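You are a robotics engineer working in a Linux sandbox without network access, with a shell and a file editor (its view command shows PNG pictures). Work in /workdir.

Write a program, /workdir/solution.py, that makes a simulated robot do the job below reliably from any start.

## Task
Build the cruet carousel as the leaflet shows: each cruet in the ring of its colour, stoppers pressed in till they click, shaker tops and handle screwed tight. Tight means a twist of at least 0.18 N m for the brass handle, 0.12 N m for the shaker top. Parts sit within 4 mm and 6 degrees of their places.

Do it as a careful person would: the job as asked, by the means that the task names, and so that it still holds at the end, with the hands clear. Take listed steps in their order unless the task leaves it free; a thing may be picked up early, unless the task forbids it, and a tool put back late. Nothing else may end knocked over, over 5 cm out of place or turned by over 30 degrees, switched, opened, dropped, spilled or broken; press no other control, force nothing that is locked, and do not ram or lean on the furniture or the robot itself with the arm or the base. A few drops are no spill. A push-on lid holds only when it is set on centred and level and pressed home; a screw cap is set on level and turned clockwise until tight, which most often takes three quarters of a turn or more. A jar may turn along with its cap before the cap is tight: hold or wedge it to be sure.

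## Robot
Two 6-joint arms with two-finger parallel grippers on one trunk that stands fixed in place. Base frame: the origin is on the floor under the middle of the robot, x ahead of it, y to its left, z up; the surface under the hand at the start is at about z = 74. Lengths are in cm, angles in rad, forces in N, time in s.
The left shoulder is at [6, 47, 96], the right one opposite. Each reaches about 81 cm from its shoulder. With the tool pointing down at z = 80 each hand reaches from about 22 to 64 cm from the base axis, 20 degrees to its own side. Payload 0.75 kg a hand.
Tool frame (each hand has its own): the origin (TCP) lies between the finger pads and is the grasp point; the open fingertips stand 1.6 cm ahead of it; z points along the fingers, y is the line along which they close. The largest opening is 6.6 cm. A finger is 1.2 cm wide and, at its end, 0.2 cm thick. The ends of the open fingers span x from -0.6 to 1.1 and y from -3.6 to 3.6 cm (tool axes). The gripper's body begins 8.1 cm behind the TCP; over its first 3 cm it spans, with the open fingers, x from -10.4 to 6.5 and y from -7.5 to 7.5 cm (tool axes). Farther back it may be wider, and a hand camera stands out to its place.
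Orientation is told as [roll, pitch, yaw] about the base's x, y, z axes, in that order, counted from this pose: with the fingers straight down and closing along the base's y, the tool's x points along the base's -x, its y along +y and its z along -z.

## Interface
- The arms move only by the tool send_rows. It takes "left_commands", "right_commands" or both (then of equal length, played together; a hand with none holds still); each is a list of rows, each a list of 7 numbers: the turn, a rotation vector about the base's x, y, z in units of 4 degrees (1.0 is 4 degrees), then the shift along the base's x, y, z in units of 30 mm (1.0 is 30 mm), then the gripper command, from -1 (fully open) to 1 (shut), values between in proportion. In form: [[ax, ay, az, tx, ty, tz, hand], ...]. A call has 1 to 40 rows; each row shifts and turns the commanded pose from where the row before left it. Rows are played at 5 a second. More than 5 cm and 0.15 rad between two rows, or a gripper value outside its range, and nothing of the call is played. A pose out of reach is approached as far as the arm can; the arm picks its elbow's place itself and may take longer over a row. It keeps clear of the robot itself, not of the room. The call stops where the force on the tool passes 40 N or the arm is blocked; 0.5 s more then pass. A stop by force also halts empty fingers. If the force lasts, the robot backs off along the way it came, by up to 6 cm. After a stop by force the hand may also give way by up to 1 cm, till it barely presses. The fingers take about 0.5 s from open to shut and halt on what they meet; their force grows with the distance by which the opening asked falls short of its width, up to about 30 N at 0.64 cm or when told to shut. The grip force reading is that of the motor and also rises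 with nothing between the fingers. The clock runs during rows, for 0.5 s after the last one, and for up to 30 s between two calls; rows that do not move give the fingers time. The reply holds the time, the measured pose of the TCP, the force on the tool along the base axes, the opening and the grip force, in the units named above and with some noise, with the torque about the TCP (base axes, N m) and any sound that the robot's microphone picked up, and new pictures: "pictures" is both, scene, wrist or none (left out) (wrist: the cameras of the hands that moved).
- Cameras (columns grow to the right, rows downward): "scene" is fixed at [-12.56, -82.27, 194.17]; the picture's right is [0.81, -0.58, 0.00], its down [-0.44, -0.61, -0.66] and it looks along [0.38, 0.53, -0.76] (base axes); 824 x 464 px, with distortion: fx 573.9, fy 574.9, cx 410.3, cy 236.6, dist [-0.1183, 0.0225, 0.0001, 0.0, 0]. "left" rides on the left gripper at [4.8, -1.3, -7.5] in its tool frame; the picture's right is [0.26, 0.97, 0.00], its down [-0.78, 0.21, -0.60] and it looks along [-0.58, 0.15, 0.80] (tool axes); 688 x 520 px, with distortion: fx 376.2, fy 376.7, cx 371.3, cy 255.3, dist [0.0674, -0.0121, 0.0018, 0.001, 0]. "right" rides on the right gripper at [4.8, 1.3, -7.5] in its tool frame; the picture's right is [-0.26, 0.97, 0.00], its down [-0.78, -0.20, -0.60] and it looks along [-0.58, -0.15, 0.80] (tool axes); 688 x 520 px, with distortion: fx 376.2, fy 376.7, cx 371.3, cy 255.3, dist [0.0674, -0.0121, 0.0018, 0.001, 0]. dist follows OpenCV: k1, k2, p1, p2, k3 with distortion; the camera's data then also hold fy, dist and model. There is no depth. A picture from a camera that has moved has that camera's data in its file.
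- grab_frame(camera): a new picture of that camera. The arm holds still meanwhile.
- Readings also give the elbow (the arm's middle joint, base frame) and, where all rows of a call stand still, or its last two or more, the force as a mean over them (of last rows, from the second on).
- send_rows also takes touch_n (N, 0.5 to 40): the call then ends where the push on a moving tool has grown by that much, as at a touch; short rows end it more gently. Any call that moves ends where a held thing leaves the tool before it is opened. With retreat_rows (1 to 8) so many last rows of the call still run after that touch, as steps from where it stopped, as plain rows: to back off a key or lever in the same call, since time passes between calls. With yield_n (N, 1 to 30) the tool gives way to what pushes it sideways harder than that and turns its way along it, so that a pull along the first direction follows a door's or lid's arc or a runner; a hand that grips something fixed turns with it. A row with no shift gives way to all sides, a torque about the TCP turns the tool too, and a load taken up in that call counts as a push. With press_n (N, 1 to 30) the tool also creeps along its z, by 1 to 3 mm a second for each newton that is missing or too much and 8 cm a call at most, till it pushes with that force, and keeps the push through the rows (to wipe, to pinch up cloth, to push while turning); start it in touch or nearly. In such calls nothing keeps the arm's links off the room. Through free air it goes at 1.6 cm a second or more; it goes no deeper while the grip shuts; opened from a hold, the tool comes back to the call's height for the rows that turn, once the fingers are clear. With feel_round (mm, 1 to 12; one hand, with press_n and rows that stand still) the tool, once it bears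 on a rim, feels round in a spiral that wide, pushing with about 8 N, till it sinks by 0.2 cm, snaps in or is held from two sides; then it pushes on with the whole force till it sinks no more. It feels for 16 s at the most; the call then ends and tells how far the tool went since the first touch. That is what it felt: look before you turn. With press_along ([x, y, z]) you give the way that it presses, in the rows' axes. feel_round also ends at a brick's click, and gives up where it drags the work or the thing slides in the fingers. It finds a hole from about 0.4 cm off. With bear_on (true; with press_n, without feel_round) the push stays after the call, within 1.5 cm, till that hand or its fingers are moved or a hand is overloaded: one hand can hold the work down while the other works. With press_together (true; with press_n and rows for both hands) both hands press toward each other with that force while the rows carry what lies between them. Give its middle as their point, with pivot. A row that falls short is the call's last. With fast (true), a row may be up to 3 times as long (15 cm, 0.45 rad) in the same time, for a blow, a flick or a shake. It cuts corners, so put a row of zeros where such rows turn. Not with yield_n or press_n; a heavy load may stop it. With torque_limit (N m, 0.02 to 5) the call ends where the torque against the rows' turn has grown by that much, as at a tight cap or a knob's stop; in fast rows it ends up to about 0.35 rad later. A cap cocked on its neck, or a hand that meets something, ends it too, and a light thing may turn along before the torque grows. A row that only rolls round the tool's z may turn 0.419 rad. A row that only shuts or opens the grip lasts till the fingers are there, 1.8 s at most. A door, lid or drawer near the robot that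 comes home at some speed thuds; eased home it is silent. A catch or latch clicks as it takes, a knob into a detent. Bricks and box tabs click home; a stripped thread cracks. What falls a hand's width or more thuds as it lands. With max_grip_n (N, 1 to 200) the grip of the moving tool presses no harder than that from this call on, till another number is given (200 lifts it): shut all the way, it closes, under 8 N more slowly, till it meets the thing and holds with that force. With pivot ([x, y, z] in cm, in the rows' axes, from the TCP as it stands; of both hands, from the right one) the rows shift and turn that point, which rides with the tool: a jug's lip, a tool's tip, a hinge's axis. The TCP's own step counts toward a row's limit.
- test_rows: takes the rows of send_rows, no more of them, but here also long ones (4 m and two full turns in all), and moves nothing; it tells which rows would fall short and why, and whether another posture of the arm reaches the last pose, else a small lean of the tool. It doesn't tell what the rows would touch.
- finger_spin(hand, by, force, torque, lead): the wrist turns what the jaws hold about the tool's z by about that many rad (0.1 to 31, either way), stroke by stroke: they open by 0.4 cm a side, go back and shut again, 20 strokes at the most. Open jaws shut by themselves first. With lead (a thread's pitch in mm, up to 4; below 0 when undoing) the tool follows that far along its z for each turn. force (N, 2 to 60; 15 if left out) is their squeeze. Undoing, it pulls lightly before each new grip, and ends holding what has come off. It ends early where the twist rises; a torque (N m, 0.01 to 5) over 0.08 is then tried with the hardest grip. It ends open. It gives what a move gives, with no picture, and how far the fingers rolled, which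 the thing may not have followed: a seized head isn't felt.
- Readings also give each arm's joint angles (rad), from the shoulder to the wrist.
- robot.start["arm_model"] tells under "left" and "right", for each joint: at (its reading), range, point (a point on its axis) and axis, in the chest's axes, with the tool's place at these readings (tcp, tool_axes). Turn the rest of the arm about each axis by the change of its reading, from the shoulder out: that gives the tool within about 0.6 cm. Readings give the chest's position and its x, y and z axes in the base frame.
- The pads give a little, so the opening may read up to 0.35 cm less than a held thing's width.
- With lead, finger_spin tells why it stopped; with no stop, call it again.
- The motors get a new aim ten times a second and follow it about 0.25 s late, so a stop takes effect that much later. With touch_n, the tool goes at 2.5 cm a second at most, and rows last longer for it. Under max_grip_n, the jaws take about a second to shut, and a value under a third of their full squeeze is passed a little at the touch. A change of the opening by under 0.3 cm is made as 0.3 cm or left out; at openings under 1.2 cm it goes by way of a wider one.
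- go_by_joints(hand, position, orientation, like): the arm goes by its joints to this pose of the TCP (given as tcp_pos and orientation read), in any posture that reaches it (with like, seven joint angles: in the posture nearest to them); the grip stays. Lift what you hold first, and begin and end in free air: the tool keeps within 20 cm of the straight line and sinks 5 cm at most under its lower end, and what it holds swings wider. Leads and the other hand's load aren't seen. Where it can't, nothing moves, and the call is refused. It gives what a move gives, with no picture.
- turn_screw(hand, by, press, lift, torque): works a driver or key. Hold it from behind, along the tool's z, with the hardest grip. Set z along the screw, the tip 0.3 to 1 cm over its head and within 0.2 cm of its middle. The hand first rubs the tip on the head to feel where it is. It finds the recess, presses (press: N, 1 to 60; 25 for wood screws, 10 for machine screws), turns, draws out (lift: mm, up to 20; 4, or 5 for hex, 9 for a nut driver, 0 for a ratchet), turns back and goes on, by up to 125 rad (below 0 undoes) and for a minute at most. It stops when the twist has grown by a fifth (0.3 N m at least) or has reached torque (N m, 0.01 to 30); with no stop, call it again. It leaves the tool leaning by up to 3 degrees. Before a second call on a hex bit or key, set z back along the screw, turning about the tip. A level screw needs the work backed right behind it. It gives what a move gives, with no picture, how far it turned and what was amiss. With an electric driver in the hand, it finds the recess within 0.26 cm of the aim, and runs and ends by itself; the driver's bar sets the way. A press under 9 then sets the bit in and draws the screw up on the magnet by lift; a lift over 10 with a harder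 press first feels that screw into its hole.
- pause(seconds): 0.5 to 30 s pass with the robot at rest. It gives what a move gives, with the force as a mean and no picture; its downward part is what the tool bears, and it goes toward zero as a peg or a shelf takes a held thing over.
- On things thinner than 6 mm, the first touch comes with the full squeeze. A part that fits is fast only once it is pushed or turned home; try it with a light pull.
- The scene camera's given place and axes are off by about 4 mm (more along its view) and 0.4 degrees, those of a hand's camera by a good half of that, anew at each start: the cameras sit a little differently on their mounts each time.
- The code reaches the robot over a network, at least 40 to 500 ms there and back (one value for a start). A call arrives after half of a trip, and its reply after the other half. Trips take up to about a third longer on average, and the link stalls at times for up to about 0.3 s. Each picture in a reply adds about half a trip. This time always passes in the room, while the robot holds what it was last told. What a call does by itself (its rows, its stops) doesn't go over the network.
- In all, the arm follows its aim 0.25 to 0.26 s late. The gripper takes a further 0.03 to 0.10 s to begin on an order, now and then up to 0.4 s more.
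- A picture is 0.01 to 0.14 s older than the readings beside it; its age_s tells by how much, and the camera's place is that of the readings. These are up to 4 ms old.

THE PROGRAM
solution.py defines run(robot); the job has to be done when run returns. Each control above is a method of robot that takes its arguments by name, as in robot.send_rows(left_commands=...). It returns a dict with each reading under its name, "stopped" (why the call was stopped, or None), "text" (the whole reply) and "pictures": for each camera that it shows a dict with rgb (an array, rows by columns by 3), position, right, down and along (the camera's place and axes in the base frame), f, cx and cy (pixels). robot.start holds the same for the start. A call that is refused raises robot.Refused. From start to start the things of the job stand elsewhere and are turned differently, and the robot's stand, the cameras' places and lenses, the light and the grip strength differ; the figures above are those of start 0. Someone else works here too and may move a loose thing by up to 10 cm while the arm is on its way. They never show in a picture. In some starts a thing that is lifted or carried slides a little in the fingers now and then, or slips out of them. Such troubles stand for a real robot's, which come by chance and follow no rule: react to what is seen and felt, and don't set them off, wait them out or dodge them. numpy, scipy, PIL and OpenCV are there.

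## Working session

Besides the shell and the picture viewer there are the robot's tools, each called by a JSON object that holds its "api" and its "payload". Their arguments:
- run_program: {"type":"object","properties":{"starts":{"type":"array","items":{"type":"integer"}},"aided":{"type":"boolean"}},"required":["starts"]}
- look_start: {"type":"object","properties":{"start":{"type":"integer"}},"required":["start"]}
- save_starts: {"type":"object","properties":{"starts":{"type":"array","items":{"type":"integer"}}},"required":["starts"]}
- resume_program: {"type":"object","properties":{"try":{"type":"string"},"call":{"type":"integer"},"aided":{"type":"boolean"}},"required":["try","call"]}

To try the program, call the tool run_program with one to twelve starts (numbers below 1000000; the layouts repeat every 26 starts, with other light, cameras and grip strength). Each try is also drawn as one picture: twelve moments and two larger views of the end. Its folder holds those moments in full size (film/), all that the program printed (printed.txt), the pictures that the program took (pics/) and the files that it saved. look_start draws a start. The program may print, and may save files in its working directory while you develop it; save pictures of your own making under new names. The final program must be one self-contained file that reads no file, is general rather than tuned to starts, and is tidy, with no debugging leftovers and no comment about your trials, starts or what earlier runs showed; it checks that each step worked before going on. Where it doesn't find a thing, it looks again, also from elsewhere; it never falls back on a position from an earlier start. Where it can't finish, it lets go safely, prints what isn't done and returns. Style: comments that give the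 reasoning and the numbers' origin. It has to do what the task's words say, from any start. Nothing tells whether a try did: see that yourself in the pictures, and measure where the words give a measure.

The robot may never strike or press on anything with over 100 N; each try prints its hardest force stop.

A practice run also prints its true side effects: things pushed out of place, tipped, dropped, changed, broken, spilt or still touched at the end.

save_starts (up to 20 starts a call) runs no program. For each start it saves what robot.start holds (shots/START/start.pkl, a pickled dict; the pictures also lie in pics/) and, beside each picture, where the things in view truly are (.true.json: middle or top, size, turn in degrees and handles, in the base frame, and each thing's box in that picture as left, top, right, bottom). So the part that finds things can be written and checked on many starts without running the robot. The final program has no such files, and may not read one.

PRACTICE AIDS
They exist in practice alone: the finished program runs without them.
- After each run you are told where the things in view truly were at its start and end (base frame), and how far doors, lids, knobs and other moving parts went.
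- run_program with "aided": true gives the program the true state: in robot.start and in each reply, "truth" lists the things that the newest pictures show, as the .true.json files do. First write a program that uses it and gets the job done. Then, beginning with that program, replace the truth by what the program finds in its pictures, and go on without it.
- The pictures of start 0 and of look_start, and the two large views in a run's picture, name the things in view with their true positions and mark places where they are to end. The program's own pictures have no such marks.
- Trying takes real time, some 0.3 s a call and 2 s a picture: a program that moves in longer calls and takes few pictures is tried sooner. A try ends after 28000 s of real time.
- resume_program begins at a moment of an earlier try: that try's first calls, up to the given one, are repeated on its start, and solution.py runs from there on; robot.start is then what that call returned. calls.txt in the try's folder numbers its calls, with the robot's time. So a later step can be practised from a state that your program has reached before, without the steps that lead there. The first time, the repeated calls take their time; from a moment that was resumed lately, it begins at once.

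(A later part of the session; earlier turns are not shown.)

```bash
cd /workdir; cat src/g_arm.py
```

```text
FULL_OPENING = 6.6
WRIST_REACH = 59.2  # shoulder to wrist; the arm is straight at 60.6, and steers badly just before
ELBOW_AT_REACH = 0.62  # the elbow's angle there


class Trouble(Exception):
    """A step did not go as planned."""


class Slipped(Trouble):
    """A part has left the hand."""


def row(twist, grip):
    """A row of send_rows: turns count in 4 degrees, shifts in 3 cm."""
    return [float(x) for x in np.r_[np.degrees(twist[3:]) / 4, twist[:3] / 3, grip]]


class Link:
    """The line to the robot; keeps the newest readings and notes when a click is heard."""

    def __init__(self, robot):
        self.robot = robot
        self.reply = dict(robot.start)
        self.clicked = False

    def call(self, name, **arguments):
        try:
            answer = getattr(self.robot, name)(**arguments)
        except self.robot.Refused as refusal:
            raise Trouble("the robot refused: %s" % refusal) from refusal
        self.reply.update(answer)
        sounds = " ".join(line for line in answer["text"].splitlines() if line.startswith("heard"))
        self.clicked |= "snap" in sounds or "click" in sounds
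        return answer

    def send(self, rows_by_arm, **options):
        """Plays rows, 40 at a call, for one hand or both; returns why they were stopped, or None."""
        length = max(len(rows) for rows in rows_by_arm.values())
        for first in range(0, length, 40):
            commands = {arm.side + "_commands": (rows + arm.still(length - len(rows)))[first:first + 40]
                        for arm, rows in rows_by_arm.items()}
            answer = self.call("send_rows", **commands, **options)
            if answer["stopped"] or "out of reach" in answer["text"]:
                for arm in rows_by_arm:  # after that the command is the measured pose
                    arm.slack, arm.strain = np.zeros(6), np.zeros(6)
                break
        return self.reply["stopped"]


class Arm:
    """Moves one hand to true poses, in spite of reading errors and joint friction."""

    # A joint follows its command only once that leads by PLAY, and then pushes by STIFF (N m per rad)
    # for each further lead. Both are from comparing commands with readings.
    PLAY = np.radians([0.2, 0.65, 0.25, 0.2, 0.25, 0.3])
    STIFF = np.array([43.0, 265.0, 227.0, 10.4, 37.0, 10.4])
    RUN = np.radians([0.7, 1.6, 0.8, 1.0, 1.0, 1.5])  # a run well beyond the play

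    def __init__(self, link, side):
        self.link, self.side = link, side
        self.sign = 1.0 if side == "left" else -1.0
        self.chain = Chain(link.reply, side)
        self.eye = np.array([4.8, -1.3 * self.sign, -7.5])  # its camera, in tool axes
        self.slack = np.zeros(6)  # how far each joint's command is thought to lead it
        self.strain = np.zeros(6)  # and how much farther, since something is in the hand's way
        self.aim = None
        self.grip = -1.0
        self.held, self.hold, self.width = None, None, 0.0  # the part in the hand, its pose in tool axes, its width

    def reading(self, name):
        return self.link.reply[self.side + "_" + name]

    @property
    def opening(self):
        return float(self.reading("grip_width"))

    @property
    def bend(self):
        """1 while the wrist is bent down, as for all work from above; -1 while it is bent up."""
        return math.copysign(1.0, self.reading("joint angles")[Chain.JOINTS[4]])

    def read_pose(self):
        R = Rotation.from_euler("xyz", self.reading("orientation")).as_matrix()
        return Pose(self.reading("tcp_pos"), R @ TOOL_DOWN)

    def joints(self):
        """Read joint angles, sharpened by the tool's pose, which is told more finely."""
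        q = np.array(self.reading("joint angles"))[Chain.JOINTS]
        miss = self.chain.frames(q)[0].twist_to(self.read_pose())
        J = self.chain.jacobian(q) * np.array([1, 1, 1, 20, 20, 20])[:, None]
        return q + np.linalg.solve(J.T @ J + 0.5 * np.eye(6), J.T @ (miss * [1, 1, 1, 20, 20, 20]))

    def pose(self):
        return self.chain.correction(self.joints()) @ self.read_pose()

    def held_pose(self):
        return self.pose() @ self.hold

    def bearing(self, point):
        """The heading from the shoulder to a point."""
        return math.atan2(point[1] - self.chain.shoulder[1], point[0] - self.chain.shoulder[0])

    def distance(self, points):
        """The level distance from the shoulder."""
        return np.linalg.norm(points[..., :2] - self.chain.shoulder[:2], axis=-1)

    def reach_left(self, pose):
        """How much nearer than its limit the wrist is for this pose (cm)."""
        wrist = pose.p - pose.R[:, 2] * np.linalg.norm(self.chain.tool.p - self.chain.points[4])
        return WRIST_REACH - np.linalg.norm(wrist - self.chain.shoulder - self.chain.errors[12:15])

    def within_reach(self, pose):
        """The pose, leant outward as far as is needed, which keeps the fingertips in place; after that, drawn in."""
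        while self.reach_left(pose) < 0 and self.distance(pose.p) > 20.0:
            out = heading(self.bearing(pose.p))
            if pose.R[:, 2] @ out < 0.5:
                pose = pose.moved(np.r_[0, 0, 0, 0.015 * np.cross(out, UP)])
            else:
                pose = pose.shifted(-0.3 * out)
        return pose

    def joints_for(self, pose, bend=None):
        """The joint readings at which the hand truly has this pose, its wrist bent as now or as given; else None."""
        bend = bend or self.bend
        q = self.chain.solve(self.chain.base().inverse() @ pose, bend) if self.reach_left(pose) > -0.9 else None
        if q is None:
            return None
        q = q - self.chain.errors[:6]
        inside = (q > self.chain.limits[:, 0] + 0.04) & (q < self.chain.limits[:, 1] - 0.04)
        return q if inside.all() and bend * q[4] > 0.12 else None

    def turns_through(self, poses):
        """Whether the hand can go through these poses without a joint meeting its limit."""
        path = [self.joints_for(pose) for pose in poses[::4] + poses[-1:]]
        return all(q is not None for q in path) and np.abs(np.diff(path, axis=0)).max() < 1.5

    def must_reach(self, pose, bend=None):
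        q = self.joints_for(pose, bend)
        if q is None:
            raise Trouble("the %s hand can't reach %s" % (self.side, np.round(pose.p, 1)))
        return q

    def way(self, start, goal, pace):
        """Joint angles a row apart from start to goal, with gentle ends and at most pace cm a row.

        The wrist's joints turn evenly, so they never pass a limit. The fingertips go straight but
        for a bend round the shoulder, so the way is in reach if both its ends are. Where the elbow
        would come near to straight, and might flip over, the wrist makes up for it.
        """
        a, b = self.chain.true_pose(start).p, self.chain.true_pose(goal).p
        centre, swing = self.chain.shoulder * [1, 1, 0], wrap(self.bearing(b) - self.bearing(a))
        rows = max(np.linalg.norm(b - a) / pace, np.linalg.norm(goal - start) / 0.13)
        ramp = min(2, int(rows / 2))
        steps = np.r_[np.arange(1, ramp + 1) / (ramp + 1), np.ones(max(1, math.ceil(rows - ramp)))]
        steps = np.r_[steps, steps[:ramp][::-1]]
        path, straightest = [], min(start[2], goal[2], ELBOW_AT_REACH) - 0.01
        for share in np.cumsum(steps) / steps.sum():
            unswung = (1 - share) * (a - centre) + share * turn(-UP * swing) @ (b - centre)
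            point = centre + turn(UP * swing * share) @ unswung
            q = start + (goal - start) * share
            for _ in range(3):
                free = [0, 1, 2] if q[2] > straightest else [0, 1, 4]
                J = self.chain.jacobian(q)[:3, free]
                q[free] += np.linalg.solve(J.T @ J + 10.0 * np.eye(3), J.T @ (point - self.chain.true_pose(q).p))
                q[2] = max(q[2], straightest)
            path.append(q)
        return path

    def path_through(self, goals, pace):
        """The way through several joint postures; it halts a row at each, as the arm would cut the corner."""
        path = [self.joints()]
        for goal in goals:
            path += self.way(path[-1], goal, pace) + [goal]
        return path[1:-1]

    def still(self, count):
        return [row(np.zeros(6), self.grip)] * count

    def rows_for(self, path):
        """Rows that take the joints along path, each joint's command leading it by its play."""
        q = self.joints()
        command = self.chain.frames(q + self.slack + self.strain)[0]
        rows, self.strain, self.aim = [], np.zeros(6), path[-1]
        for aim in path:
            # A joint that has hardly anything to do is left in its friction.
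            urge = np.clip(np.abs(aim - q) / np.radians(0.12) - 0.25, 0, 1)
            self.slack = self.slack + urge * (np.sign(aim - q) * self.PLAY - self.slack)
            q, target = aim, self.chain.frames(aim + self.slack)[0]
            twist = command.twist_to(target)
            pieces = math.ceil(max(np.linalg.norm(twist[:3]) / 4.9, np.linalg.norm(twist[3:]) / 0.147, 1e-9))
            rows += [row(twist / pieces, self.grip)] * pieces
            command = target
        return rows

    def play(self, rows, **options):
        """Sends rows and makes sure that what the hand held is still in it."""
        stopped = self.link.send({self: rows}, **options)
        if self.held and stopped:
            self.link.send({self: self.still(2)})  # gives empty fingers the time to shut
        if self.held and self.has_lost():
            raise Slipped("the %s slipped out of the hand" % self.held.kind)
        return stopped

    def has_lost(self):
        return self.opening < self.width - 0.7

    def move(self, *goals, pace=4.0):
        """A move through free air."""
        stopped = self.play(self.rows_for(self.path_through([self.must_reach(goal) for goal in goals], pace)))
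        if stopped or np.linalg.norm(self.pose().p - goals[-1].p) > 3.0:  # friction accounts for half of that
            raise Trouble(stopped or "the %s hand fell short of its goal" % self.side)

    def bend_over(self, goal):
        """Goes to a pose with the wrist bent the other way: by joints, as rows can't steer through its dead point."""
        bend = -self.bend
        q = self.must_reach(goal, bend)
        pose = self.chain.frames(q)[0]
        angles = Rotation.from_matrix(pose.R @ TOOL_DOWN).as_euler("xyz")
        answer = self.link.call("go_by_joints", hand=self.side, position=pose.p.tolist(), orientation=angles.tolist(),
                                like=np.insert(q, 2, 0.0).tolist())
        self.slack, self.strain = np.zeros(6), np.zeros(6)
        if answer["stopped"] or self.bend != bend:
            raise Trouble(answer["stopped"] or "the %s wrist did not bend over" % self.side)

    def approach(self, goal, pace):
        """Comes to goal from 1.5 cm above, on a last run in which every joint slides one way.

        Joints that have no part in coming down still go by more than their play, so that they all
        stop the same distance behind their commands each time.
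        """
        q = self.must_reach(goal)
        down = np.linalg.lstsq(self.chain.jacobian(q), np.r_[-1.5 * UP, 0, 0, 0], rcond=1e-4)[0]
        run = np.where(np.abs(down) > 0.0015, np.sign(down), 1.0) * np.maximum(np.abs(down), self.RUN)
        path = self.path_through([q - run], pace)
        stopped = self.play(self.rows_for(path + [q - run * share for share in (1.0, 0.65, 0.3, 0.0)]))
        if stopped:
            raise Trouble(stopped)

    def line_up(self, goal, tolerance):
        """Approaches goal again and again, till friction leaves the held part or the fingertips close enough to it."""
        point = self.hold.p if self.held else UP * TIP_Z
        for count in range(2, 9):
            self.approach(goal, pace=1.5)
            if np.linalg.norm((self.pose().apply(point) - goal.apply(point))[:2]) < tolerance:
                break
            # Chance and a steady error both play in: aim off by a shrinking share of each miss.
            self.strain = (1 - 1 / count) * (self.aim - self.joints())

    def push(self, goal, pace=0.5, **options):
        """Moves to a goal that something may keep the hand from."""
        stopped = self.play(self.rows_for(self.way(self.joints(), self.must_reach(goal), pace)), **options)
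        if not stopped:
            self.strain = self.aim - self.joints()
        return stopped

    def lower(self, goal, pace, **options):
        """Like push, but from free air: there only friction has kept the hand off its aim, so that is made up for."""
        self.strain = np.zeros(6)
        return self.push(goal, pace, **options)

    def bear(self, poses, force, **options):
        """Goes through poses, a row each, while pushing on what is there with force (N, base axes).

        Simply aiming deeper would make the soft arm skid outward by half as much. Instead each
        joint's command leads by its own share of the load, so the push is straight.
        """
        path = [q + self.chain.jacobian(q)[:3].T @ force / 100 / self.STIFF for q in map(self.must_reach, poses)]
        before = self.joints() + self.strain
        ramp = [before + (path[0] - before) * share for share in (0.33, 0.67)]
        stopped = self.play(self.rows_for(ramp + path) + self.still(2), **options)
        if not stopped:
            self.strain = self.aim - self.joints()
        return stopped

    def relax(self):
        """Takes the command back to where the hand is, so that it does not jump on letting go."""
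        q = self.joints()
        twist = self.chain.frames(q + self.slack + self.strain)[0].twist_to(self.chain.frames(q)[0])
        twist[3:5] = 0.0  # a miss in tilt is mostly the command's own drift, which this would double
        self.slack, self.strain = np.zeros(6), np.zeros(6)
        self.link.send({self: [row(twist / 3, self.grip)] * 3})

    def ask_opening(self, width):
        """Sets the opening that the next rows ask for."""
        self.grip = float(np.clip(1 - 2 * width / FULL_OPENING, -1, 1))

    def set_opening(self, width):
        self.ask_opening(width)
        self.link.send({self: self.still(1)})

    def shut(self, force):
        self.grip = 1.0
        self.link.send({self: self.still(1)}, max_grip_n=force)
        self.width = self.opening

    def facing(self, target, distance, yaw, lean):
        """The pose at which the camera sees target from that distance, between the fingertips."""
        R = attitude(yaw, lean)
        return Pose(target - R @ (self.eye + distance * unit(np.array([0.0, 0.0, 2.5]) - self.eye)), R)

    def holding_at(self, point, R, axis=UP):
        """The pose nearest to the axes R at which the held part is at point, along axis."""
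        own = R @ self.hold.R[:, 2]
        tip = np.cross(own, axis)
        R = turn(unit(tip) * math.atan2(np.linalg.norm(tip), own @ axis)) @ R
        return Pose(point - R @ self.hold.p, R)

    def look(self):
        picture = self.link.call("grab_frame", camera=self.side)["pictures"][self.side]
        return View(picture, self.chain, self.joints(), self.read_pose(), self.opening)
```

```bash
cd /workdir; cat src/i_work.py src/h_plan.py src/e_parts.py
```

```text
OVER_TRAYS = TRAY + 9.0 + TIP_Z  # with the tool this high, the fingertips pass over the tallest loose part
LEVEL = 1.43  # the lean of a hand that lies level: its camera then clears a tray, and its housing the other hand


class Bench:
    """What stands where, and the hands' ways between it."""

    def __init__(self, link):
        self.link = link
        self.arms = self.left, self.right = Arm(link, "left"), Arm(link, "right")
        self.observer = None  # the arm whose camera watches the other's work
        self.holder = None  # the arm that holds a shaker for the other
        self.forget()

    def forget(self):
        self.things, self.trays = [], []
        # As posts: the table, and the plate that the arms stand on, which ends at x = 20 with its top at 83.3.
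        self.fixtures = np.array([[45.0, 0.0, 200.0, TABLE], [20.6 - 1000.0, 0.0, 1000.0, 83.5]])

    def other(self, arm):
        return self.left if arm is self.right else self.right

    def add_fixtures(self, points, radius, top):
        each = np.ones(len(points))
        self.fixtures = np.r_[self.fixtures, np.c_[points[:, :2], each * radius, each * top]]

    def posts(self, *left_out):
        held = [arm.held for arm in self.arms]
        posts = [self.fixtures] + [t.posts() for t in self.things if t not in (*held, *left_out)]
        if self.holder:
            x, y, z = self.holder.pose().apply(BODY_POINTS).T
            posts.append(np.c_[x, y, np.ones(len(x)), z + 0.5])
        return np.concatenate(posts)

    def clearance(self, arm, pose, posts):
        """How far the hand is from the posts: with what it holds, or empty at any opening, as that may change."""
        if arm.held:
            points = [BODY_POINTS, finger_points(arm.opening), arm.hold.apply(arm.held.skin())]
        else:
            points = [BODY_POINTS] + [finger_points(opening) for opening in (0.0, FULL_OPENING / 2, FULL_OPENING)]
        return gap(pose.apply(np.concatenate(points)), posts)

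    def clear_above(self, arm, pose, room=1.2):
        """The lowest pose straight above this one that leaves the hand that much room."""
        posts = self.posts()
        for rise in np.arange(0.0, 25.0, 0.5):
            if self.clearance(arm, pose.shifted(UP * rise), posts) >= room:
                break
        return pose.shifted(UP * rise)

    def rise(self, arm):
        """Lifts the hand straight up till it is clear of everything."""
        arm.move(arm.within_reach(self.clear_above(arm, arm.pose())), pace=1.2)

    def route(self, arm, goal):
        """Poses on the way to goal: straight up, and over at the lowest height that is clear."""
        ends, posts = (arm.pose(), goal), self.posts()
        lowest = min(end.p[2] for end in ends)
        # Someone may have moved a part: the empty hand keeps above them all.
        for level in (lowest if arm.held else max(lowest, OVER_TRAYS)) + np.arange(0.0, 30.0, 1.5):
            tops = [arm.within_reach(end.shifted(UP * (level - end.p[2]))) if level > end.p[2] else end for end in ends]
            first = arm.joints() if tops[0] is ends[0] else arm.joints_for(tops[0])
            last = arm.joints_for(tops[1])
            if first is None or last is None:
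                continue
            poses = [arm.chain.true_pose(q) for q in arm.way(first, last, 2.0)]
            # The arm strays by up to a centimetre on a long way, less so near its ends.
            rooms = [0.9 + 0.3 * min(np.linalg.norm(pose.p - end.p) for end in ends) for pose in poses]
            if all(self.clearance(arm, pose, posts) > min(2.0, room) for pose, room in zip(poses, rooms)):
                return [top for top, end in zip(tops, ends) if top is not end]
        raise Trouble("no clear way for the %s hand" % arm.side)

    def travel(self, arm, goal):
        other = self.other(arm)
        if self.observer is arm:
            self.observer = None
            # Where the hands have crossed, the one that came last has to leave first.
            if (arm.pose().p[1] - other.pose().p[1]) * arm.sign < 10.0:
                self.park(other)
        arm.move(*self.route(arm, goal), goal)

    def park(self, arm, bend=1.0):
        """Takes a hand to its own side, out of the other's way and above the tray, and bends its wrist as given."""
        rests = {1.0: Pose([33.0, 40.0 * arm.sign, 97.0], attitude(0.0)),
                 -1.0: Pose([52.0, 38.0 * arm.sign, 99.0], attitude(-0.2 * arm.sign, LEVEL))}
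        if np.linalg.norm(arm.pose().p - rests[arm.bend].p) > 3.0:
            self.travel(arm, rests[arm.bend])
        if arm.bend != bend:
            arm.bend_over(rests[bend])

    def make_way(self, arm, point):
        """Parks the other hand unless it is well to its own side of a point that this one is going to."""
        other = self.other(arm)
        if (other.pose().p[1] - point[1]) * other.sign < 24.0:
            self.park(other)

    def watch(self, worker, point, poses):
        """Sets the other hand's camera to see a point from another side, while the worker is in these poses.

        One camera alone tells a distance along its view only by size.
        """
        arm, posts = self.other(worker), self.posts()
        if arm is self.holder:
            return
        hand = cKDTree(np.concatenate([pose.apply(np.r_[BODY_POINTS, finger_points(5.0)]) for pose in poses]))
        ring = np.array([point + heading(a) for a in np.arange(12) * math.pi / 6])
        around = [thing for thing in self.things if thing is not worker.held and 2.5 < thing.away(point) < 20]
        tool, best = poses[0], (-math.inf, None)
        arm.ask_opening(FULL_OPENING)
        for distance, lean, swing in itertools.product((27.0, 33.0), (0.55, 0.3), (0.0, 0.35, -0.35, 0.7, -0.7)):
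            pose = arm.facing(point, distance, arm.bearing(point) + swing, lean)
            if arm.reach_left(pose) < 1.0 or arm.joints_for(pose) is None or self.clearance(arm, pose, posts) < 2.5:
                continue
            eye = pose.apply(arm.eye)
            hidden = [thing.blocks(ring, eye) for thing in around]
            hidden += [hull_blocks(planes, tool.local(ring), tool.local(eye), 0.1) for planes in hand_hulls(3.0)]
            apart = hand.query(pose.apply(np.r_[BODY_POINTS, finger_points(FULL_OPENING)]))[0].min()
            angle = np.linalg.norm(np.cross(unit(eye - point), unit(tool.apply(worker.eye) - point)))
            merit = (0.5 * angle - np.any(hidden, axis=0).mean() - 0.03 * distance - 0.15 * abs(swing)
                     + min(0.0, apart - 5.0) - 0.01 * np.linalg.norm(pose.p - arm.pose().p))
            best = max(best, (merit, pose), key=lambda b: b[0])
        if best[0] < -3.0:
            return self.park(arm)
        if np.linalg.norm(best[1].p - arm.pose().p) > 1.5:
            if (worker.pose().p[1] - best[1].p[1]) * worker.sign < 21.0:
                self.park(worker)
            self.travel(arm, best[1])
        self.observer = arm

    def views(self, arm):
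        """New pictures of this hand's camera and, if it is watching, the other's."""
        views = [arm.look()]
        if self.observer is self.other(arm):
            views.append(self.observer.look())
            views[1].other_hands.append((views[0].tool, hand_hulls(arm.opening)))
        if self.holder:
            views[0].other_hands.append((self.holder.pose(), hand_hulls(self.holder.opening)))
        if arm.held:
            arm.held.pose = views[0].tool @ arm.hold
        return views

    def view_of(self, point, distance, swing=0.0):
        """A picture of a place from the nearer hand, as steeply from above as it reaches; [] if none does."""
        for arm in sorted(self.arms, key=lambda a: a.distance(point)):
            arm.ask_opening(FULL_OPENING)
            for lean in (-0.25, 0.0, 0.2, 0.4, 0.6, 0.8):
                pose = self.clear_above(arm, arm.facing(point, distance, arm.bearing(point) + swing, lean), 2.5)
                if arm.reach_left(pose) > 1.0 and arm.joints_for(pose) is not None:
                    self.make_way(arm, pose.p)
                    self.travel(arm, pose)
                    self.observer = None
                    return [arm.look()]
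        return []

    def plan(self, thing, frames, rise):
        """The best way to take a part and to put it into one of these frames, coming down by rise."""
        best, kind = Plan(), thing.kind
        around, own = self.posts(thing), thing.posts()
        if thing.upright() and frames[0].tilt() < 0.1:
            grips = [(grip_pose(kind, lean), lean) for lean in (0.0, 0.15, 0.3, 0.45, 0.6, 0.75, 0.9, 1.05)]
        else:  # a turn is best shared evenly between taking and putting
            even = (thing.pose.tilt() + frames[0].tilt()) / 2
            grips = [(side_grip(kind, sign * (even + more)), abs(more))
                     for more in (0.0, 0.12, -0.12, 0.3, -0.3, 0.5, -0.5) for sign in (1, -1)]
        for spare, (grip, cost), arm in itertools.product(SPARES, grips, self.arms):
            cost, openings = cost + SPARES[spare], (GRIPS[kind][0], open_for(kind, spare))
            if best.merit > 2.4 - cost:  # more than any stances can give
                continue
            merit, take = best_stance(arm, frames_of(thing), grip, openings, around, own, 6.0)
            if merit + 1.25 - cost > best.merit and take:
                more, put = best_stance(arm, frames, grip, [GRIPS[kind][0] + RELEASE], around, None, rise)
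                # Either stance touching something spoils the plan.
                merit = merit + more - cost + 3.0 * (min(merit, 0.0) + min(more, 0.0))
                if merit > best.merit:
                    best = Plan(merit, arm, grip, openings[1], take, put)
        return best


# Per kind: the width gripped, the lowest height on the part that a fingertip may come to, and the
# height at which it is best gripped (cm above its underside).
GRIPS = {
    "foot": (1.2, 2.0, 3.4),
    "cage": (2.8, 1.15, 1.5),
    "ball": (2.0, 0.7, 1.0),
    "platter": (3.38, 1.3, 2.4),
    "collar": (2.8, 0.13, 0.5),
    "handle": (2.5, 4.2, 5.25),
    "pepper": (4.0, 2.0, 3.3),
    "salt": (4.0, 2.0, 3.3),
    "chilli": (4.0, 2.2, 3.5),
    "vinegar": (4.0, 2.4, 3.7),
    "soy": (4.0, 2.4, 3.7),
    "lid": (1.38, 1.45, 2.05),
    "stopper": (2.2, 1.1, 1.7),
    "top": (3.32, 0.3, 0.9),
}


def grip_pose(kind, lean, x=PAD_X):
    """The tool's pose in a part's own axes when it holds the part with this lean, at x across the pads."""
    _, lowest, best = GRIPS[kind]
    corner = 0.6 * abs(math.sin(lean))  # a leaning fingertip dips by half its width
    depth = float(np.clip((best - lowest - corner) / math.cos(lean), 0.2, TIP_Z))
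    R = attitude(0.0, lean)
    return Pose(UP * (lowest + corner + depth * math.cos(lean)) - R @ [x, 0.0, TIP_Z - depth], R)


def side_grip(kind, lean):
    """Like grip_pose, for turning a part over: the fingertips keep 2 mm off the ground, whether it lies or stands."""
    width, _, best = GRIPS[kind]
    sine, cosine = abs(math.sin(lean)), math.cos(lean)
    height = best - 0.15
    below = height if cosine > 0 else KINDS[kind][0][0].height - height
    lying = (width / 2 - 0.2 - 0.6 * abs(cosine)) / sine
    standing = (below - 0.2 - 0.6 * sine) / max(abs(cosine), 0.01)
    depth = min(TIP_Z, lying, standing)
    R = attitude(0.0, lean)
    return Pose(UP * height - R @ [PAD_X, 0.0, TIP_Z - max(depth, 0.2)], R)


def gap(points, posts, above=1.0):
    """The least distance from points to posts (x, y, radius, top); height over a post counts above times."""
    low, high = points.min(axis=0), points.max(axis=0)
    grown = posts[:, 2:3] + 3.0
    posts = posts[((posts[:, :2] > low[:2] - grown) & (posts[:, :2] < high[:2] + grown)).all(axis=1)
                  & (posts[:, 3] > low[2] - 3.0)]
    if not len(posts):
        return 3.0
    points = points[points[:, 2] < posts[:, 3].max() + 3.0]
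    beside = np.hypot(points[:, :1] - posts[:, 0], points[:, 1:2] - posts[:, 1]) - posts[:, 2]
    over = (points[:, 2:] - posts[:, 3]) * above
    return min(3.0, float(np.where((beside > 0) & (over > 0), np.hypot(beside, over), np.maximum(beside, over)).min()))


def hand_gap(pose, openings, posts, own=None):
    """How clear of the posts the hand is at these openings; of the gripped part's own, only its body has to be.

    Fingertips may come close above a surface: heights are well known, and a touch there does no harm.
    """
    body = gap(pose.apply(BODY_POINTS), posts if own is None else np.r_[posts, own])
    fingers = np.concatenate([finger_points(opening) for opening in openings])
    return min(gap(pose.apply(fingers), posts, above=6.0), body - 0.4)


def frames_at(point, axis=UP):
    """The axes that a part at point, along axis, can be given for gripping it, as it is round.

    For one that stands they differ in yaw. Round one that lies the fingers have to close level,
    which leaves two.
    """
    if abs(axis[2]) > 0.94:
        axis, ys = UP * np.sign(axis[2]), [heading(math.pi / 2 + k * math.pi / 12) for k in range(24)]
    else:
        ys = [sign * unit(np.cross(UP, axis)) for sign in (1.0, -1.0)]
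    return [Pose(point, np.c_[np.cross(y, axis), y, axis]) for y in ys]


def frames_of(thing):
    return frames_at(thing.pose.p, thing.pose.R[:, 2])


def best_stance(arm, frames, grip, openings, posts, own, rise):
    """Among a part's frames the one in which the hand is best off: (merit, frame).

    The hand has to reach it, also rise higher up, and to keep clear on the way down.
    """
    best = (-math.inf, None)
    for frame in frames:
        pose = frame @ grip
        left = min(arm.reach_left(pose), arm.reach_left(pose.shifted(UP * rise)))
        q = arm.joints_for(pose) if left > 0 else None
        if q is None:
            continue
        # Best are postures near the plain one, which leave the wrist room to turn either way.
        merit = 0.04 * min(left, 6.0) - 0.07 * abs(q[5]) - 0.1 * abs(q[3]) - max(0.0, 0.45 - q[4])
        if merit + 1.0 > best[0]:
            clear = min(hand_gap(pose.shifted(UP * up), openings, posts, own) for up in (0.0, 2.5))
            merit += min(clear, 0.5) + 0.5 * min(clear, 1.0) + 4.0 * min(clear - 0.25, 0.0)
            best = max(best, (merit, frame), key=lambda b: b[0])
    return best


class Plan:
    """How a part is to be moved: the arm, the grip, the opening, and the part's frames where it is taken and put."""

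    def __init__(self, merit=-math.inf, arm=None, grip=None, opening=None, take=None, put=None):
        self.merit, self.arm, self.grip, self.opening, self.take, self.put = merit, arm, grip, opening, take, put

    def sound(self):
        """Whether it is in reach and touches nothing; best_stance gives about 1 for an easy stance."""
        return self.merit > -0.6

    def bearable(self):
        """Whether the hand brushes nothing by more than 2 mm, which is the margin in the posts' sizes."""
        return self.merit > -7.5


def open_for(kind, spare=0.8):
    """The opening on the way down to a part, with so much to spare on each side."""
    return min(GRIPS[kind][0] + 2 * spare, FULL_OPENING)


SPARES = {0.8: 0.0, 0.5: 0.3, 0.3: 0.6}  # where room is short it may be less: what each costs in merit
RELEASE = 1.0  # the fingers open by this much to let go


TABLE = 74.0  # from the robot's description
TRAY = 74.5  # the trays' floors are 5 mm thick
POCKET_CIRCLE, RING_CIRCLE = 4.6, 6.8


def _one(*args, **kwargs):
    return [(Shape(*args, **kwargs), np.zeros(3))]


def _around(shape, radius, count):
    return [(shape, radius * heading(2 * math.pi * k / count)) for k in range(count)]


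# The kit's parts (cm), measured by fitting these sections to close views from several sides.
_SHAKER = _one([(0, 0), (1.82, 0), (2.0, 0.25), (2.0, 4.23), (1.4, 4.66), (1.4, 6.0), (1.03, 6.0), (1.03, 4.6),
                (0, 4.6)], rims=[1, 3, 4, 5, 6])
_BOTTLE = _one([(0, 0), (1.8, 0), (2.0, 0.27), (1.98, 4.88), (1.08, 6.27), (1.08, 7.62), (0.65, 7.62), (0.65, 6.2),
                (0, 6.2)], rims=[1, 4, 5, 6])
KINDS = {
    "foot": _one([(0, 0), (8.5, 0), (8.5, 1.0), (8.02, 1.55), (5.32, 1.55), (3.89, 1.55), (0.6, 1.55), (0.6, 6.7),
                  (0.5, 6.88), (0.4, 6.88), (0.4, 9.0), (0.28, 9.15), (0, 9.15)], rims=[1, 2, 3, 4, 5, 6, 8, 11]),
    "cage": _one([(0.65, 0), (6.1, 0), (6.1, 1.0), (1.4, 1.0), (1.4, 1.87), (0.65, 1.87)])
    + _around(Shape([(1.06, 0), (1.2, 0), (1.2, 1.0), (1.06, 1.0)], rims=[3], limbs=False, solid=False),
              POCKET_CIRCLE, 6),
    "ball": [(Sphere(1.0), np.zeros(3))],
    "platter": _one([(0.65, 0), (9.8, 0), (9.8, 0.87), (9.65, 1.0), (1.69, 1.0), (1.69, 3.22), (0.68, 3.22)],
                    rims=[1, 2, 4, 5, 6])
    + _around(Shape([(0, 1.0), (2.42, 1.0), (2.42, 1.8), (2.32, 1.8), (2.13, 1.58), (2.13, 1.03), (0, 1.03)],
                    rims=[1, 2, 4, 5]), RING_CIRCLE, 5),
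    "collar": _one([(0.45, 0), (1.4, 0), (1.4, 0.8), (0.52, 0.8)]),
    "handle": _one([(0, 0), (1.26, 0), (1.26, 1.59), (0.55, 2.09), (0.55, 4.3), (1.27, 4.61), (1.27, 5.81),
                    (0.78, 6.33), (0, 6.33)]),
    "pepper": _SHAKER,
    "salt": _SHAKER,
    "chilli": _one([(0, 0), (1.85, 0), (2.0, 0.22), (2.0, 4.8), (1.64, 4.8), (1.64, 0.8), (0, 0.8)], rims=[1, 3, 4]),
    "vinegar": _BOTTLE,
    "soy": _BOTTLE,
    "lid": _one([(0, 0), (1.5, 0), (1.5, 0.68), (2.0, 0.68), (2.0, 0.98), (0.69, 1.42), (0.69, 2.58), (0.5, 2.8),
                 (0, 2.8)]),
    "stopper": _one([(0, 0), (0.5, 0), (0.63, 0.15), (0.63, 0.9), (1.1, 0.9), (1.1, 2.2), (0.8, 2.58), (0, 2.58)],
                    rims=[1, 4, 6]),
    "top": _one([(1.43, 0), (1.66, 0), (1.66, 1.56), (0, 1.56), (0, 1.38), (1.43, 1.38)]),
}

COUNTS = {**dict.fromkeys(KINDS, 1), "ball": 6, "stopper": 2, "top": 2}
CRUETS = ("soy", "vinegar", "chilli", "salt", "pepper")

# Colours as shares of white. A cruet's is the mean of its own and that of its ring, which is lit from above.
COLOURS = {"soy": (0.15, 0.15, 0.14), "vinegar": (0.5, 0.16, 0.13), "chilli": (0.24, 0.41, 0.3),
           "salt": (0.68, 0.68, 0.66), "pepper": (0.17, 0.25, 0.4), "lid": (0.3, 0.5, 0.36),
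           "handle": (0.4, 0.27, 0.06), "collar": (0.55, 0.42, 0.11), "stopper": (0.72, 0.7, 0.66),
           "top": (0.55, 0.55, 0.53), "ball": (0.42, 0.38, 0.32)}


def colour_gap(colours, kind):
    """How unlike a kind the median of some colours is: by hue, and less by brightness, which shade changes."""
    r, g, b = np.log((np.median(colours, axis=0) + 0.03) / (np.array(COLOURS[kind]) + 0.03))
    return math.hypot(r - g, b - g, 0.5 * g)
```

```bash
cd /workdir; cat dev/wrap.py; cat dev/lg; cat dev/tr.py; cat dev/z3.py
```

```text
# ---------------------------------------------------------------- development wrapper
import pickle as _pk, time as _tm, os as _os, glob as _gl, sys as _sy, traceback as _tb, resource as _rs
np.set_printoptions(precision=2, suppress=True, linewidth=220)
class _Late(BaseException): pass
class _D: troubles = 0; until = 1e18; n = 0; link = None; depth = 0; pending = None; f = None; job = None; last = ''
def _log(*a):
    if _D.f is None: _D.f = open('log.txt', 'w')
    print('%4d %6.1f %s' % (_D.n, _D.link.reply['t'] if _D.link else 0, ' ' * _D.depth) + ' '.join(str(x) for x in a), file=_D.f, flush=True)
def _sh(x):
    if isinstance(x, Arm): return x.side[0].upper()
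    if isinstance(x, Thing): return '%s%s' % (x.kind, x.pose.p) + ('' if x.pose.tilt() < .03 else '/%.0fdeg' % math.degrees(x.pose.tilt()))
    if isinstance(x, Pose): return '%s/%.2f' % (x.p, math.acos(np.clip(-x.R[2, 2], -1, 1)))
    if isinstance(x, Seat): return 'seat%s' % x.place()
    if isinstance(x, Plan): return 'plan(%.2f %s %s)' % (x.merit, x.arm and x.arm.side[0], x.grip and '%.2f' % math.acos(np.clip(-x.grip.R[2, 2], -1, 1)))
    if isinstance(x, Stroke): return 'stroke(%.2f %s %s %.2f %s)' % (x.merit, x.arm and x.arm.side[0], x.thing and x.thing.kind, x.angle, x.start and _sh(x.start))
    if isinstance(x, (float, np.floating)): return '%.2f' % x
    if isinstance(x, np.ndarray): return str(x) if x.ndim == 1 else '.'
    if isinstance(x, (list, tuple)): return '[%s]' % ' '.join(map(_sh, x)) if len(x) < 4 else '[%d]' % len(x)
    if isinstance(x, (View, Chart)): return 'v'
    return str(x)
def _trace(cls, names, after=None):
    for name in names.split():
        if not hasattr(cls, name): continue
        def make(fn, name):
            def wrapped(self, *a, **k):
                _log('>' + name, *map(_sh, ((self,) if isinstance(self, Arm) else ()) + a)); _D.depth += 1; c = _tm.process_time()
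                try: r = fn(self, *a, **k)
                finally: _D.depth -= 1
                c = _tm.process_time() - c
                if r is not None or c > 5: _log('<' + name, _sh(r), 'cpu %.0f' % c if c > 2 else '')
                return r
            return wrapped
        setattr(cls, name, make(getattr(cls, name), name))
def _after(cls, names, fn):
    for name in names.split():
        def make(old, name):
            def wrapped(self, *a, **k):
                r = old(self, *a, **k); s = fn(self, r, *a, **k)
                if s: _log('.' + name, s)
                return r
            return wrapped
        if hasattr(cls, name): setattr(cls, name, make(getattr(cls, name), name))
def _miss(arm, goal):
    pt = arm.hold.p if arm.held else np.zeros(3)
    return '%s miss %s F %s' % (_sh(arm), np.round(10 * (arm.pose().apply(pt) - goal.apply(pt)), 1), np.array(arm.reading('wrist_force')))
_after(Arm, 'approach push', lambda s, r, g, *a, **k: _miss(s, g) + ' z %.2f' % g.p[2])
_after(Arm, 'bear', lambda s, r, p, f, **k: _miss(s, p[-1]) + ' n %d f %.0f w %.2f tw %.3f' % (len(p), np.linalg.norm(f), s.opening, np.dot(s.reading('ft_torque'), s.read_pose().R[:, 2]) / s.read_pose().R[2, 2]))
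_after(Arm, 'shut', lambda s, r, *a: 'w %.2f grip %.1f' % (s.opening, s.reading('finger_force')))
_after(Hands, 'look', lambda s, r, arm, *a: '%s hold %s tilt %.1f w %.2f' % (r, arm.hold.p, math.degrees(arm.held_pose().tilt()), arm.opening))
_after(Carousel, 'measure', lambda s, r, v, t, seat: '%s %s off %s tilt %.1f' % (t.kind, r, np.round(10 * (t.pose.p - seat.place()), 1), math.degrees(t.pose.tilt())))
_after(Scout, 'take_stock', lambda s, r: ' '.join(_sh(t) for t in s.bench.things))
_after(Bench, 'watch', lambda s, r, *a: s.observer and _sh(s.observer) + _sh(s.observer.pose()) or 'none')
_after(Carousel, 'read_rings', lambda s, r, *a: str(s.rings))
_trace(Scout, 'take_stock spot miss')
_after(Wrench, 'turn', lambda s, r, *a: 'turned %.2f surplus %.2f loose %s' % (s.seat.turned, s.surplus, s.seat.loose))
_trace(Bench, 'park'); _trace(Arm, 'bend_over')
_after(Arm, 'bend_over', lambda s, r, g: _miss(s, g) + ' q %s' % s.joints())
_trace(Hands, 'pick let_go insert mount put_down put_back set_up')
_trace(Turner, 'hover_over drag spin_stroke spin screw_stroke screw press present hold_shaker withdraw')
_trace(Job, 'review overview free_hand')
_close0 = Hands.close_on
def _close(self, arm, *a):
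    try: return _close0(self, arm, *a)
    finally:
        if arm.bend < 0: arm.look(); _log('HOLD', _miss(arm, a[1]), 'q', arm.joints())
Hands.close_on = _close
_look0, _fit0, _call0 = Arm.look, fit, Link.call
def _look(self):
    v = _look0(self); v.n, v.side = _D.n, self.side
    with open('views.pkl', 'ab') as f:
        _pk.dump(dict(n=v.n, side=v.side, q=v.q, tool=(v.read_tool.p, v.read_tool.R), opening=v.opening, read=(v.read.p, v.read.R), focal=v.focal, centre=v.centre, dist=v.dist), f)
    return v
Arm.look = _look
def fit(loose, views, others=(), *a, **k):
    before = [g[0].pose.p.copy() for g, _ in loose]
    r = _fit0(loose, views, others, *a, **k)
    if len(views) <= 4:
        _log('  fit', ' '.join('%s %.2f' % (t.kind[:4], x) for t, x in r.items()), *[np.round(10 * (g[0].pose.p - b), 1) for (g, _), b in zip(loose, before)])
        _D.pending = dict(views=[(v.n, v.side, [(p.p, p.R) for p, _ in v.other_hands]) for v in views], arms={x.side: (x.chain.errors.copy(), x.chain.white) for x in _D.job.bench.arms},
                          things=[(t.kind, t.pose.p.copy(), t.pose.R.copy(), t in r) for t in dict.fromkeys([*r, *others])])
    return r
def _call(self, name, **k):
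    _D.link = self
    if _D.pending:
        with open('fits.pkl', 'ab') as f: _pk.dump(_D.pending, f)
        _D.pending = None
    if _tm.time() > _D.until: _D.until += 1e9; raise _Late()
    _D.n += 1
    r = _call0(self, name, **k)
    odd = [l for l in r['text'].splitlines() if l.startswith('heard')] + ([r['stopped']] if r['stopped'] else [])
    if odd: _log('!!', *odd)
    with open('calls.pkl', 'ab') as f: _pk.dump((_D.n, name, k, {a: b for a, b in r.items() if a != 'pictures'}), f)
    return r
Link.call = _call
def print(*a, _p=print, **k):
    if 'file' not in k: _log('PRINT', *a); a = ('[%d]' % _D.n,) + a
    _p(*a, **k)
class _P(_pk.Pickler):
    def persistent_id(self, o):
        if isinstance(o, type) and globals().get(o.__name__) is o: return ('class', o.__name__)
        if o is _D.link.robot: return ('robot', 0)
        for k, v in KINDS.items():
            if o is v: return ('kind', k)
class _U(_pk.Unpickler):
    def persistent_load(self, i):
        return globals()[i[1]] if i[0] == 'class' else _D.robot if i[0] == 'robot' else KINDS[i[1]]
_run0 = run
def run(robot):
    _D.robot = robot
    first = 0
    if robot.start['t'] > 0:
        key = np.r_[robot.start['left_tcp_pos'], robot.start['right_tcp_pos'], robot.start['t'] / 10]
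        def far(f): return np.linalg.norm(np.array(_os.path.basename(f)[:-4].split('_')[3:], float) - key)
        f = min(sorted(_gl.glob('/workdir/runs/*/st/s_*.pkl'), reverse=True), key=far)
        first, _D.n, job = _U(open(f, 'rb')).load(); job.bench.link.reply.update(robot.start)
        print('resumed', f[14:34], 'gap %.2f' % far(f))
    else:
        job = Job(robot)
    _D.job, _D.link = job, job.bench.link
    _os.makedirs('st', exist_ok=True)
    cfg = eval(open('/workdir/dev/cfg').read()); start = int(_os.getcwd().split('start')[-1])
    _D.until = _tm.time() + 60 * cfg.get('minutes', 70); _D.k = first; mode = cfg.get(start, '')
    global ORDER
    if cfg.get('short'): ORDER = (('cage',), ('platter',), ('salt', 'pepper'), ('top',))
    if mode == 'over': Wrench.PROOF = 2.5
    advance = Job.advance
    def stepped(self):
        R = _D.link.reply; R.pop('pictures', None)
        key = np.r_[R['left_tcp_pos'], R['right_tcp_pos'], R['t'] / 10]
        with open('st/s_%d_%d_%s.pkl' % (_D.k, _D.n, '_'.join('%.2f' % x for x in key)), 'wb') as f: _P(f).dump((_D.k, _D.n, job))
        what = self.steps_left()[0][0] if self.checked else 'check'
        _log('== STEP', _D.k, what, 'cpu %.0f' % _tm.process_time(), 'MB', _rs.getrusage(0).ru_maxrss // 1024, 'min %.1f' % ((_tm.time() - t0) / 60)); _D.k += 1
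        if what == cfg.get('stop') or _D.troubles > cfg.get('troubles', 7): raise _Late()
        try:
            if not (mode and _experiment(self, mode, what)): advance(self)
        except Trouble: _D.troubles += 1; raise
        except Exception:
            _D.troubles += 3
            _log(_tb.format_exc()); raise Trouble('CRASH ' + _tb.format_exc()[-300:])
    Job.advance = stepped; t0 = _tm.time(); Job.__new__ = lambda *a: job; Job.__init__ = lambda *a: None
    try:
        _run0(robot)
    except _Late: print('wrapper stop')
    _log('== END cpu %.0f' % _tm.process_time(), 'MB', _rs.getrusage(0).ru_maxrss // 1024, 'min %.1f' % ((_tm.time() - t0) / 60))
def _lay(job, thing, flip):
    for yaws in (np.arange(12) * math.pi / 6,):
        spots = job.free_spots(thing, job.bench.arms)
        if flip: frames = [f for s in spots for f in frames_at(s + UP * thing.height, -UP)]
        else: frames = [f for s in spots[:2] for y in yaws for p in [resting(thing.kind, rests(thing.kind)[1], s, y)] for f in frames_at(p.p, p.R[:, 2])]
        plan = job.bench.plan(thing, frames, 3.0); _log('lay', _sh(plan))
        if plan.sound():
            job.pick(thing, plan); job.put_down(plan.arm, plan.put, (plan.put @ plan.grip).R); return True
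def _experiment(job, mode, what):
    if mode == 'presslid' and what == 'mount a stopper' and not hasattr(job, 'did'):
        job.did = 1; lid = [t for t in job.carousel.seats if t.kind == 'lid'][0]
        try: job.press(lid); print('LID CLICKED')
        except Trouble as e: print('LID:', e)
        return True
    if mode.startswith('topple') and what == 'place the foot':
        for word in mode.split()[1:]:
            kind = word.rstrip('!'); _log('== TOPPLE', word)
            for stage in range(7):
                try:
                    for arm in job.bench.arms:
                        if stage: job.free_hand(arm)
                    job.scout.find(job.missing([kind]))
                    thing = min(job.unmounted(kind), key=lambda t: t.pose.R[2, 2])
                    if stage == 0:
                        if thing.upright(): _lay(job, thing, False)
                        if word[-1] == '!': _lay(job, thing, True)
                        job.scout.miss(thing)
                    elif thing.upright(): print('UP', word, stage); break
                    else: job.set_up(thing)
                except (Trouble, ValueError) as e: print('topple', word, stage, repr(e))
        raise _Late()
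#!/bin/bash
# lg 027.8 from to : log excerpt
awk -v a=$2 -v b=$3 '$1>=a && $1<=b' /workdir/runs/${1/./_start}/log.txt | grep -v -E "free_hand|>park|>overview|<overview|>let_go|>review" | cut -c1-${W:-175} | sed -E 's/ +/ /g'
from v import *
R=Run(sys.argv[1].replace('.','_start')); C=R.calls(); a,b=int(sys.argv[2]),int(sys.argv[3]); last=None
for n in range(a,b+1):
    if n in C and C[n][1]=='grab_frame' and C[n][3].get('truth'):
        T=C[n][3]['truth']; T=T['things'] if isinstance(T,dict) else T
        o=' '.join('%s%s/%s'%(t['name'].split()[-1][:4] if 'shaker' not in t['name'].split()[-1] else t['name'][:4],t['centre'],[v for k,v in t.items() if 'turn' in k or 'yaw' in k][0]) for t in T if any(k in t['name'] for k in sys.argv[4:]) and t['centre'][2]>float(os.environ.get('Z',0)))
        if o and o!=last: print(n,o)
        last=o or last
from v import *
# cruets that stand high (leaning) in their rings, by the truth
for d in sorted(glob.glob('/workdir/runs/%s*'%sys.argv[1])):
    if not os.path.exists(d+'/calls.pkl'): continue
    out=[]; H={'soy':82.4,'vin':82.4,'chi':81.0,'sal':81.6,'pep':81.6}; seated=set(); state={}
    for c in allp(d+'/calls.pkl'):
        for t in c[3].get('truth') or []:
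            k=t['name'][:3]
            if k in H and 'lid' not in t['name']:
                z=t['centre'][2]-H[k]
                if abs(z)<.06: 
                    seated.add(k)
                    if state.get(k): out.append('ok@%d'%c[0]); state[k]=0
                elif k in seated and z>.06 and not state.get(k): out.append('%s+%.1f@%d'%(k,z,c[0])); state[k]=1
    print(d[-11:],' '.join(out))
```

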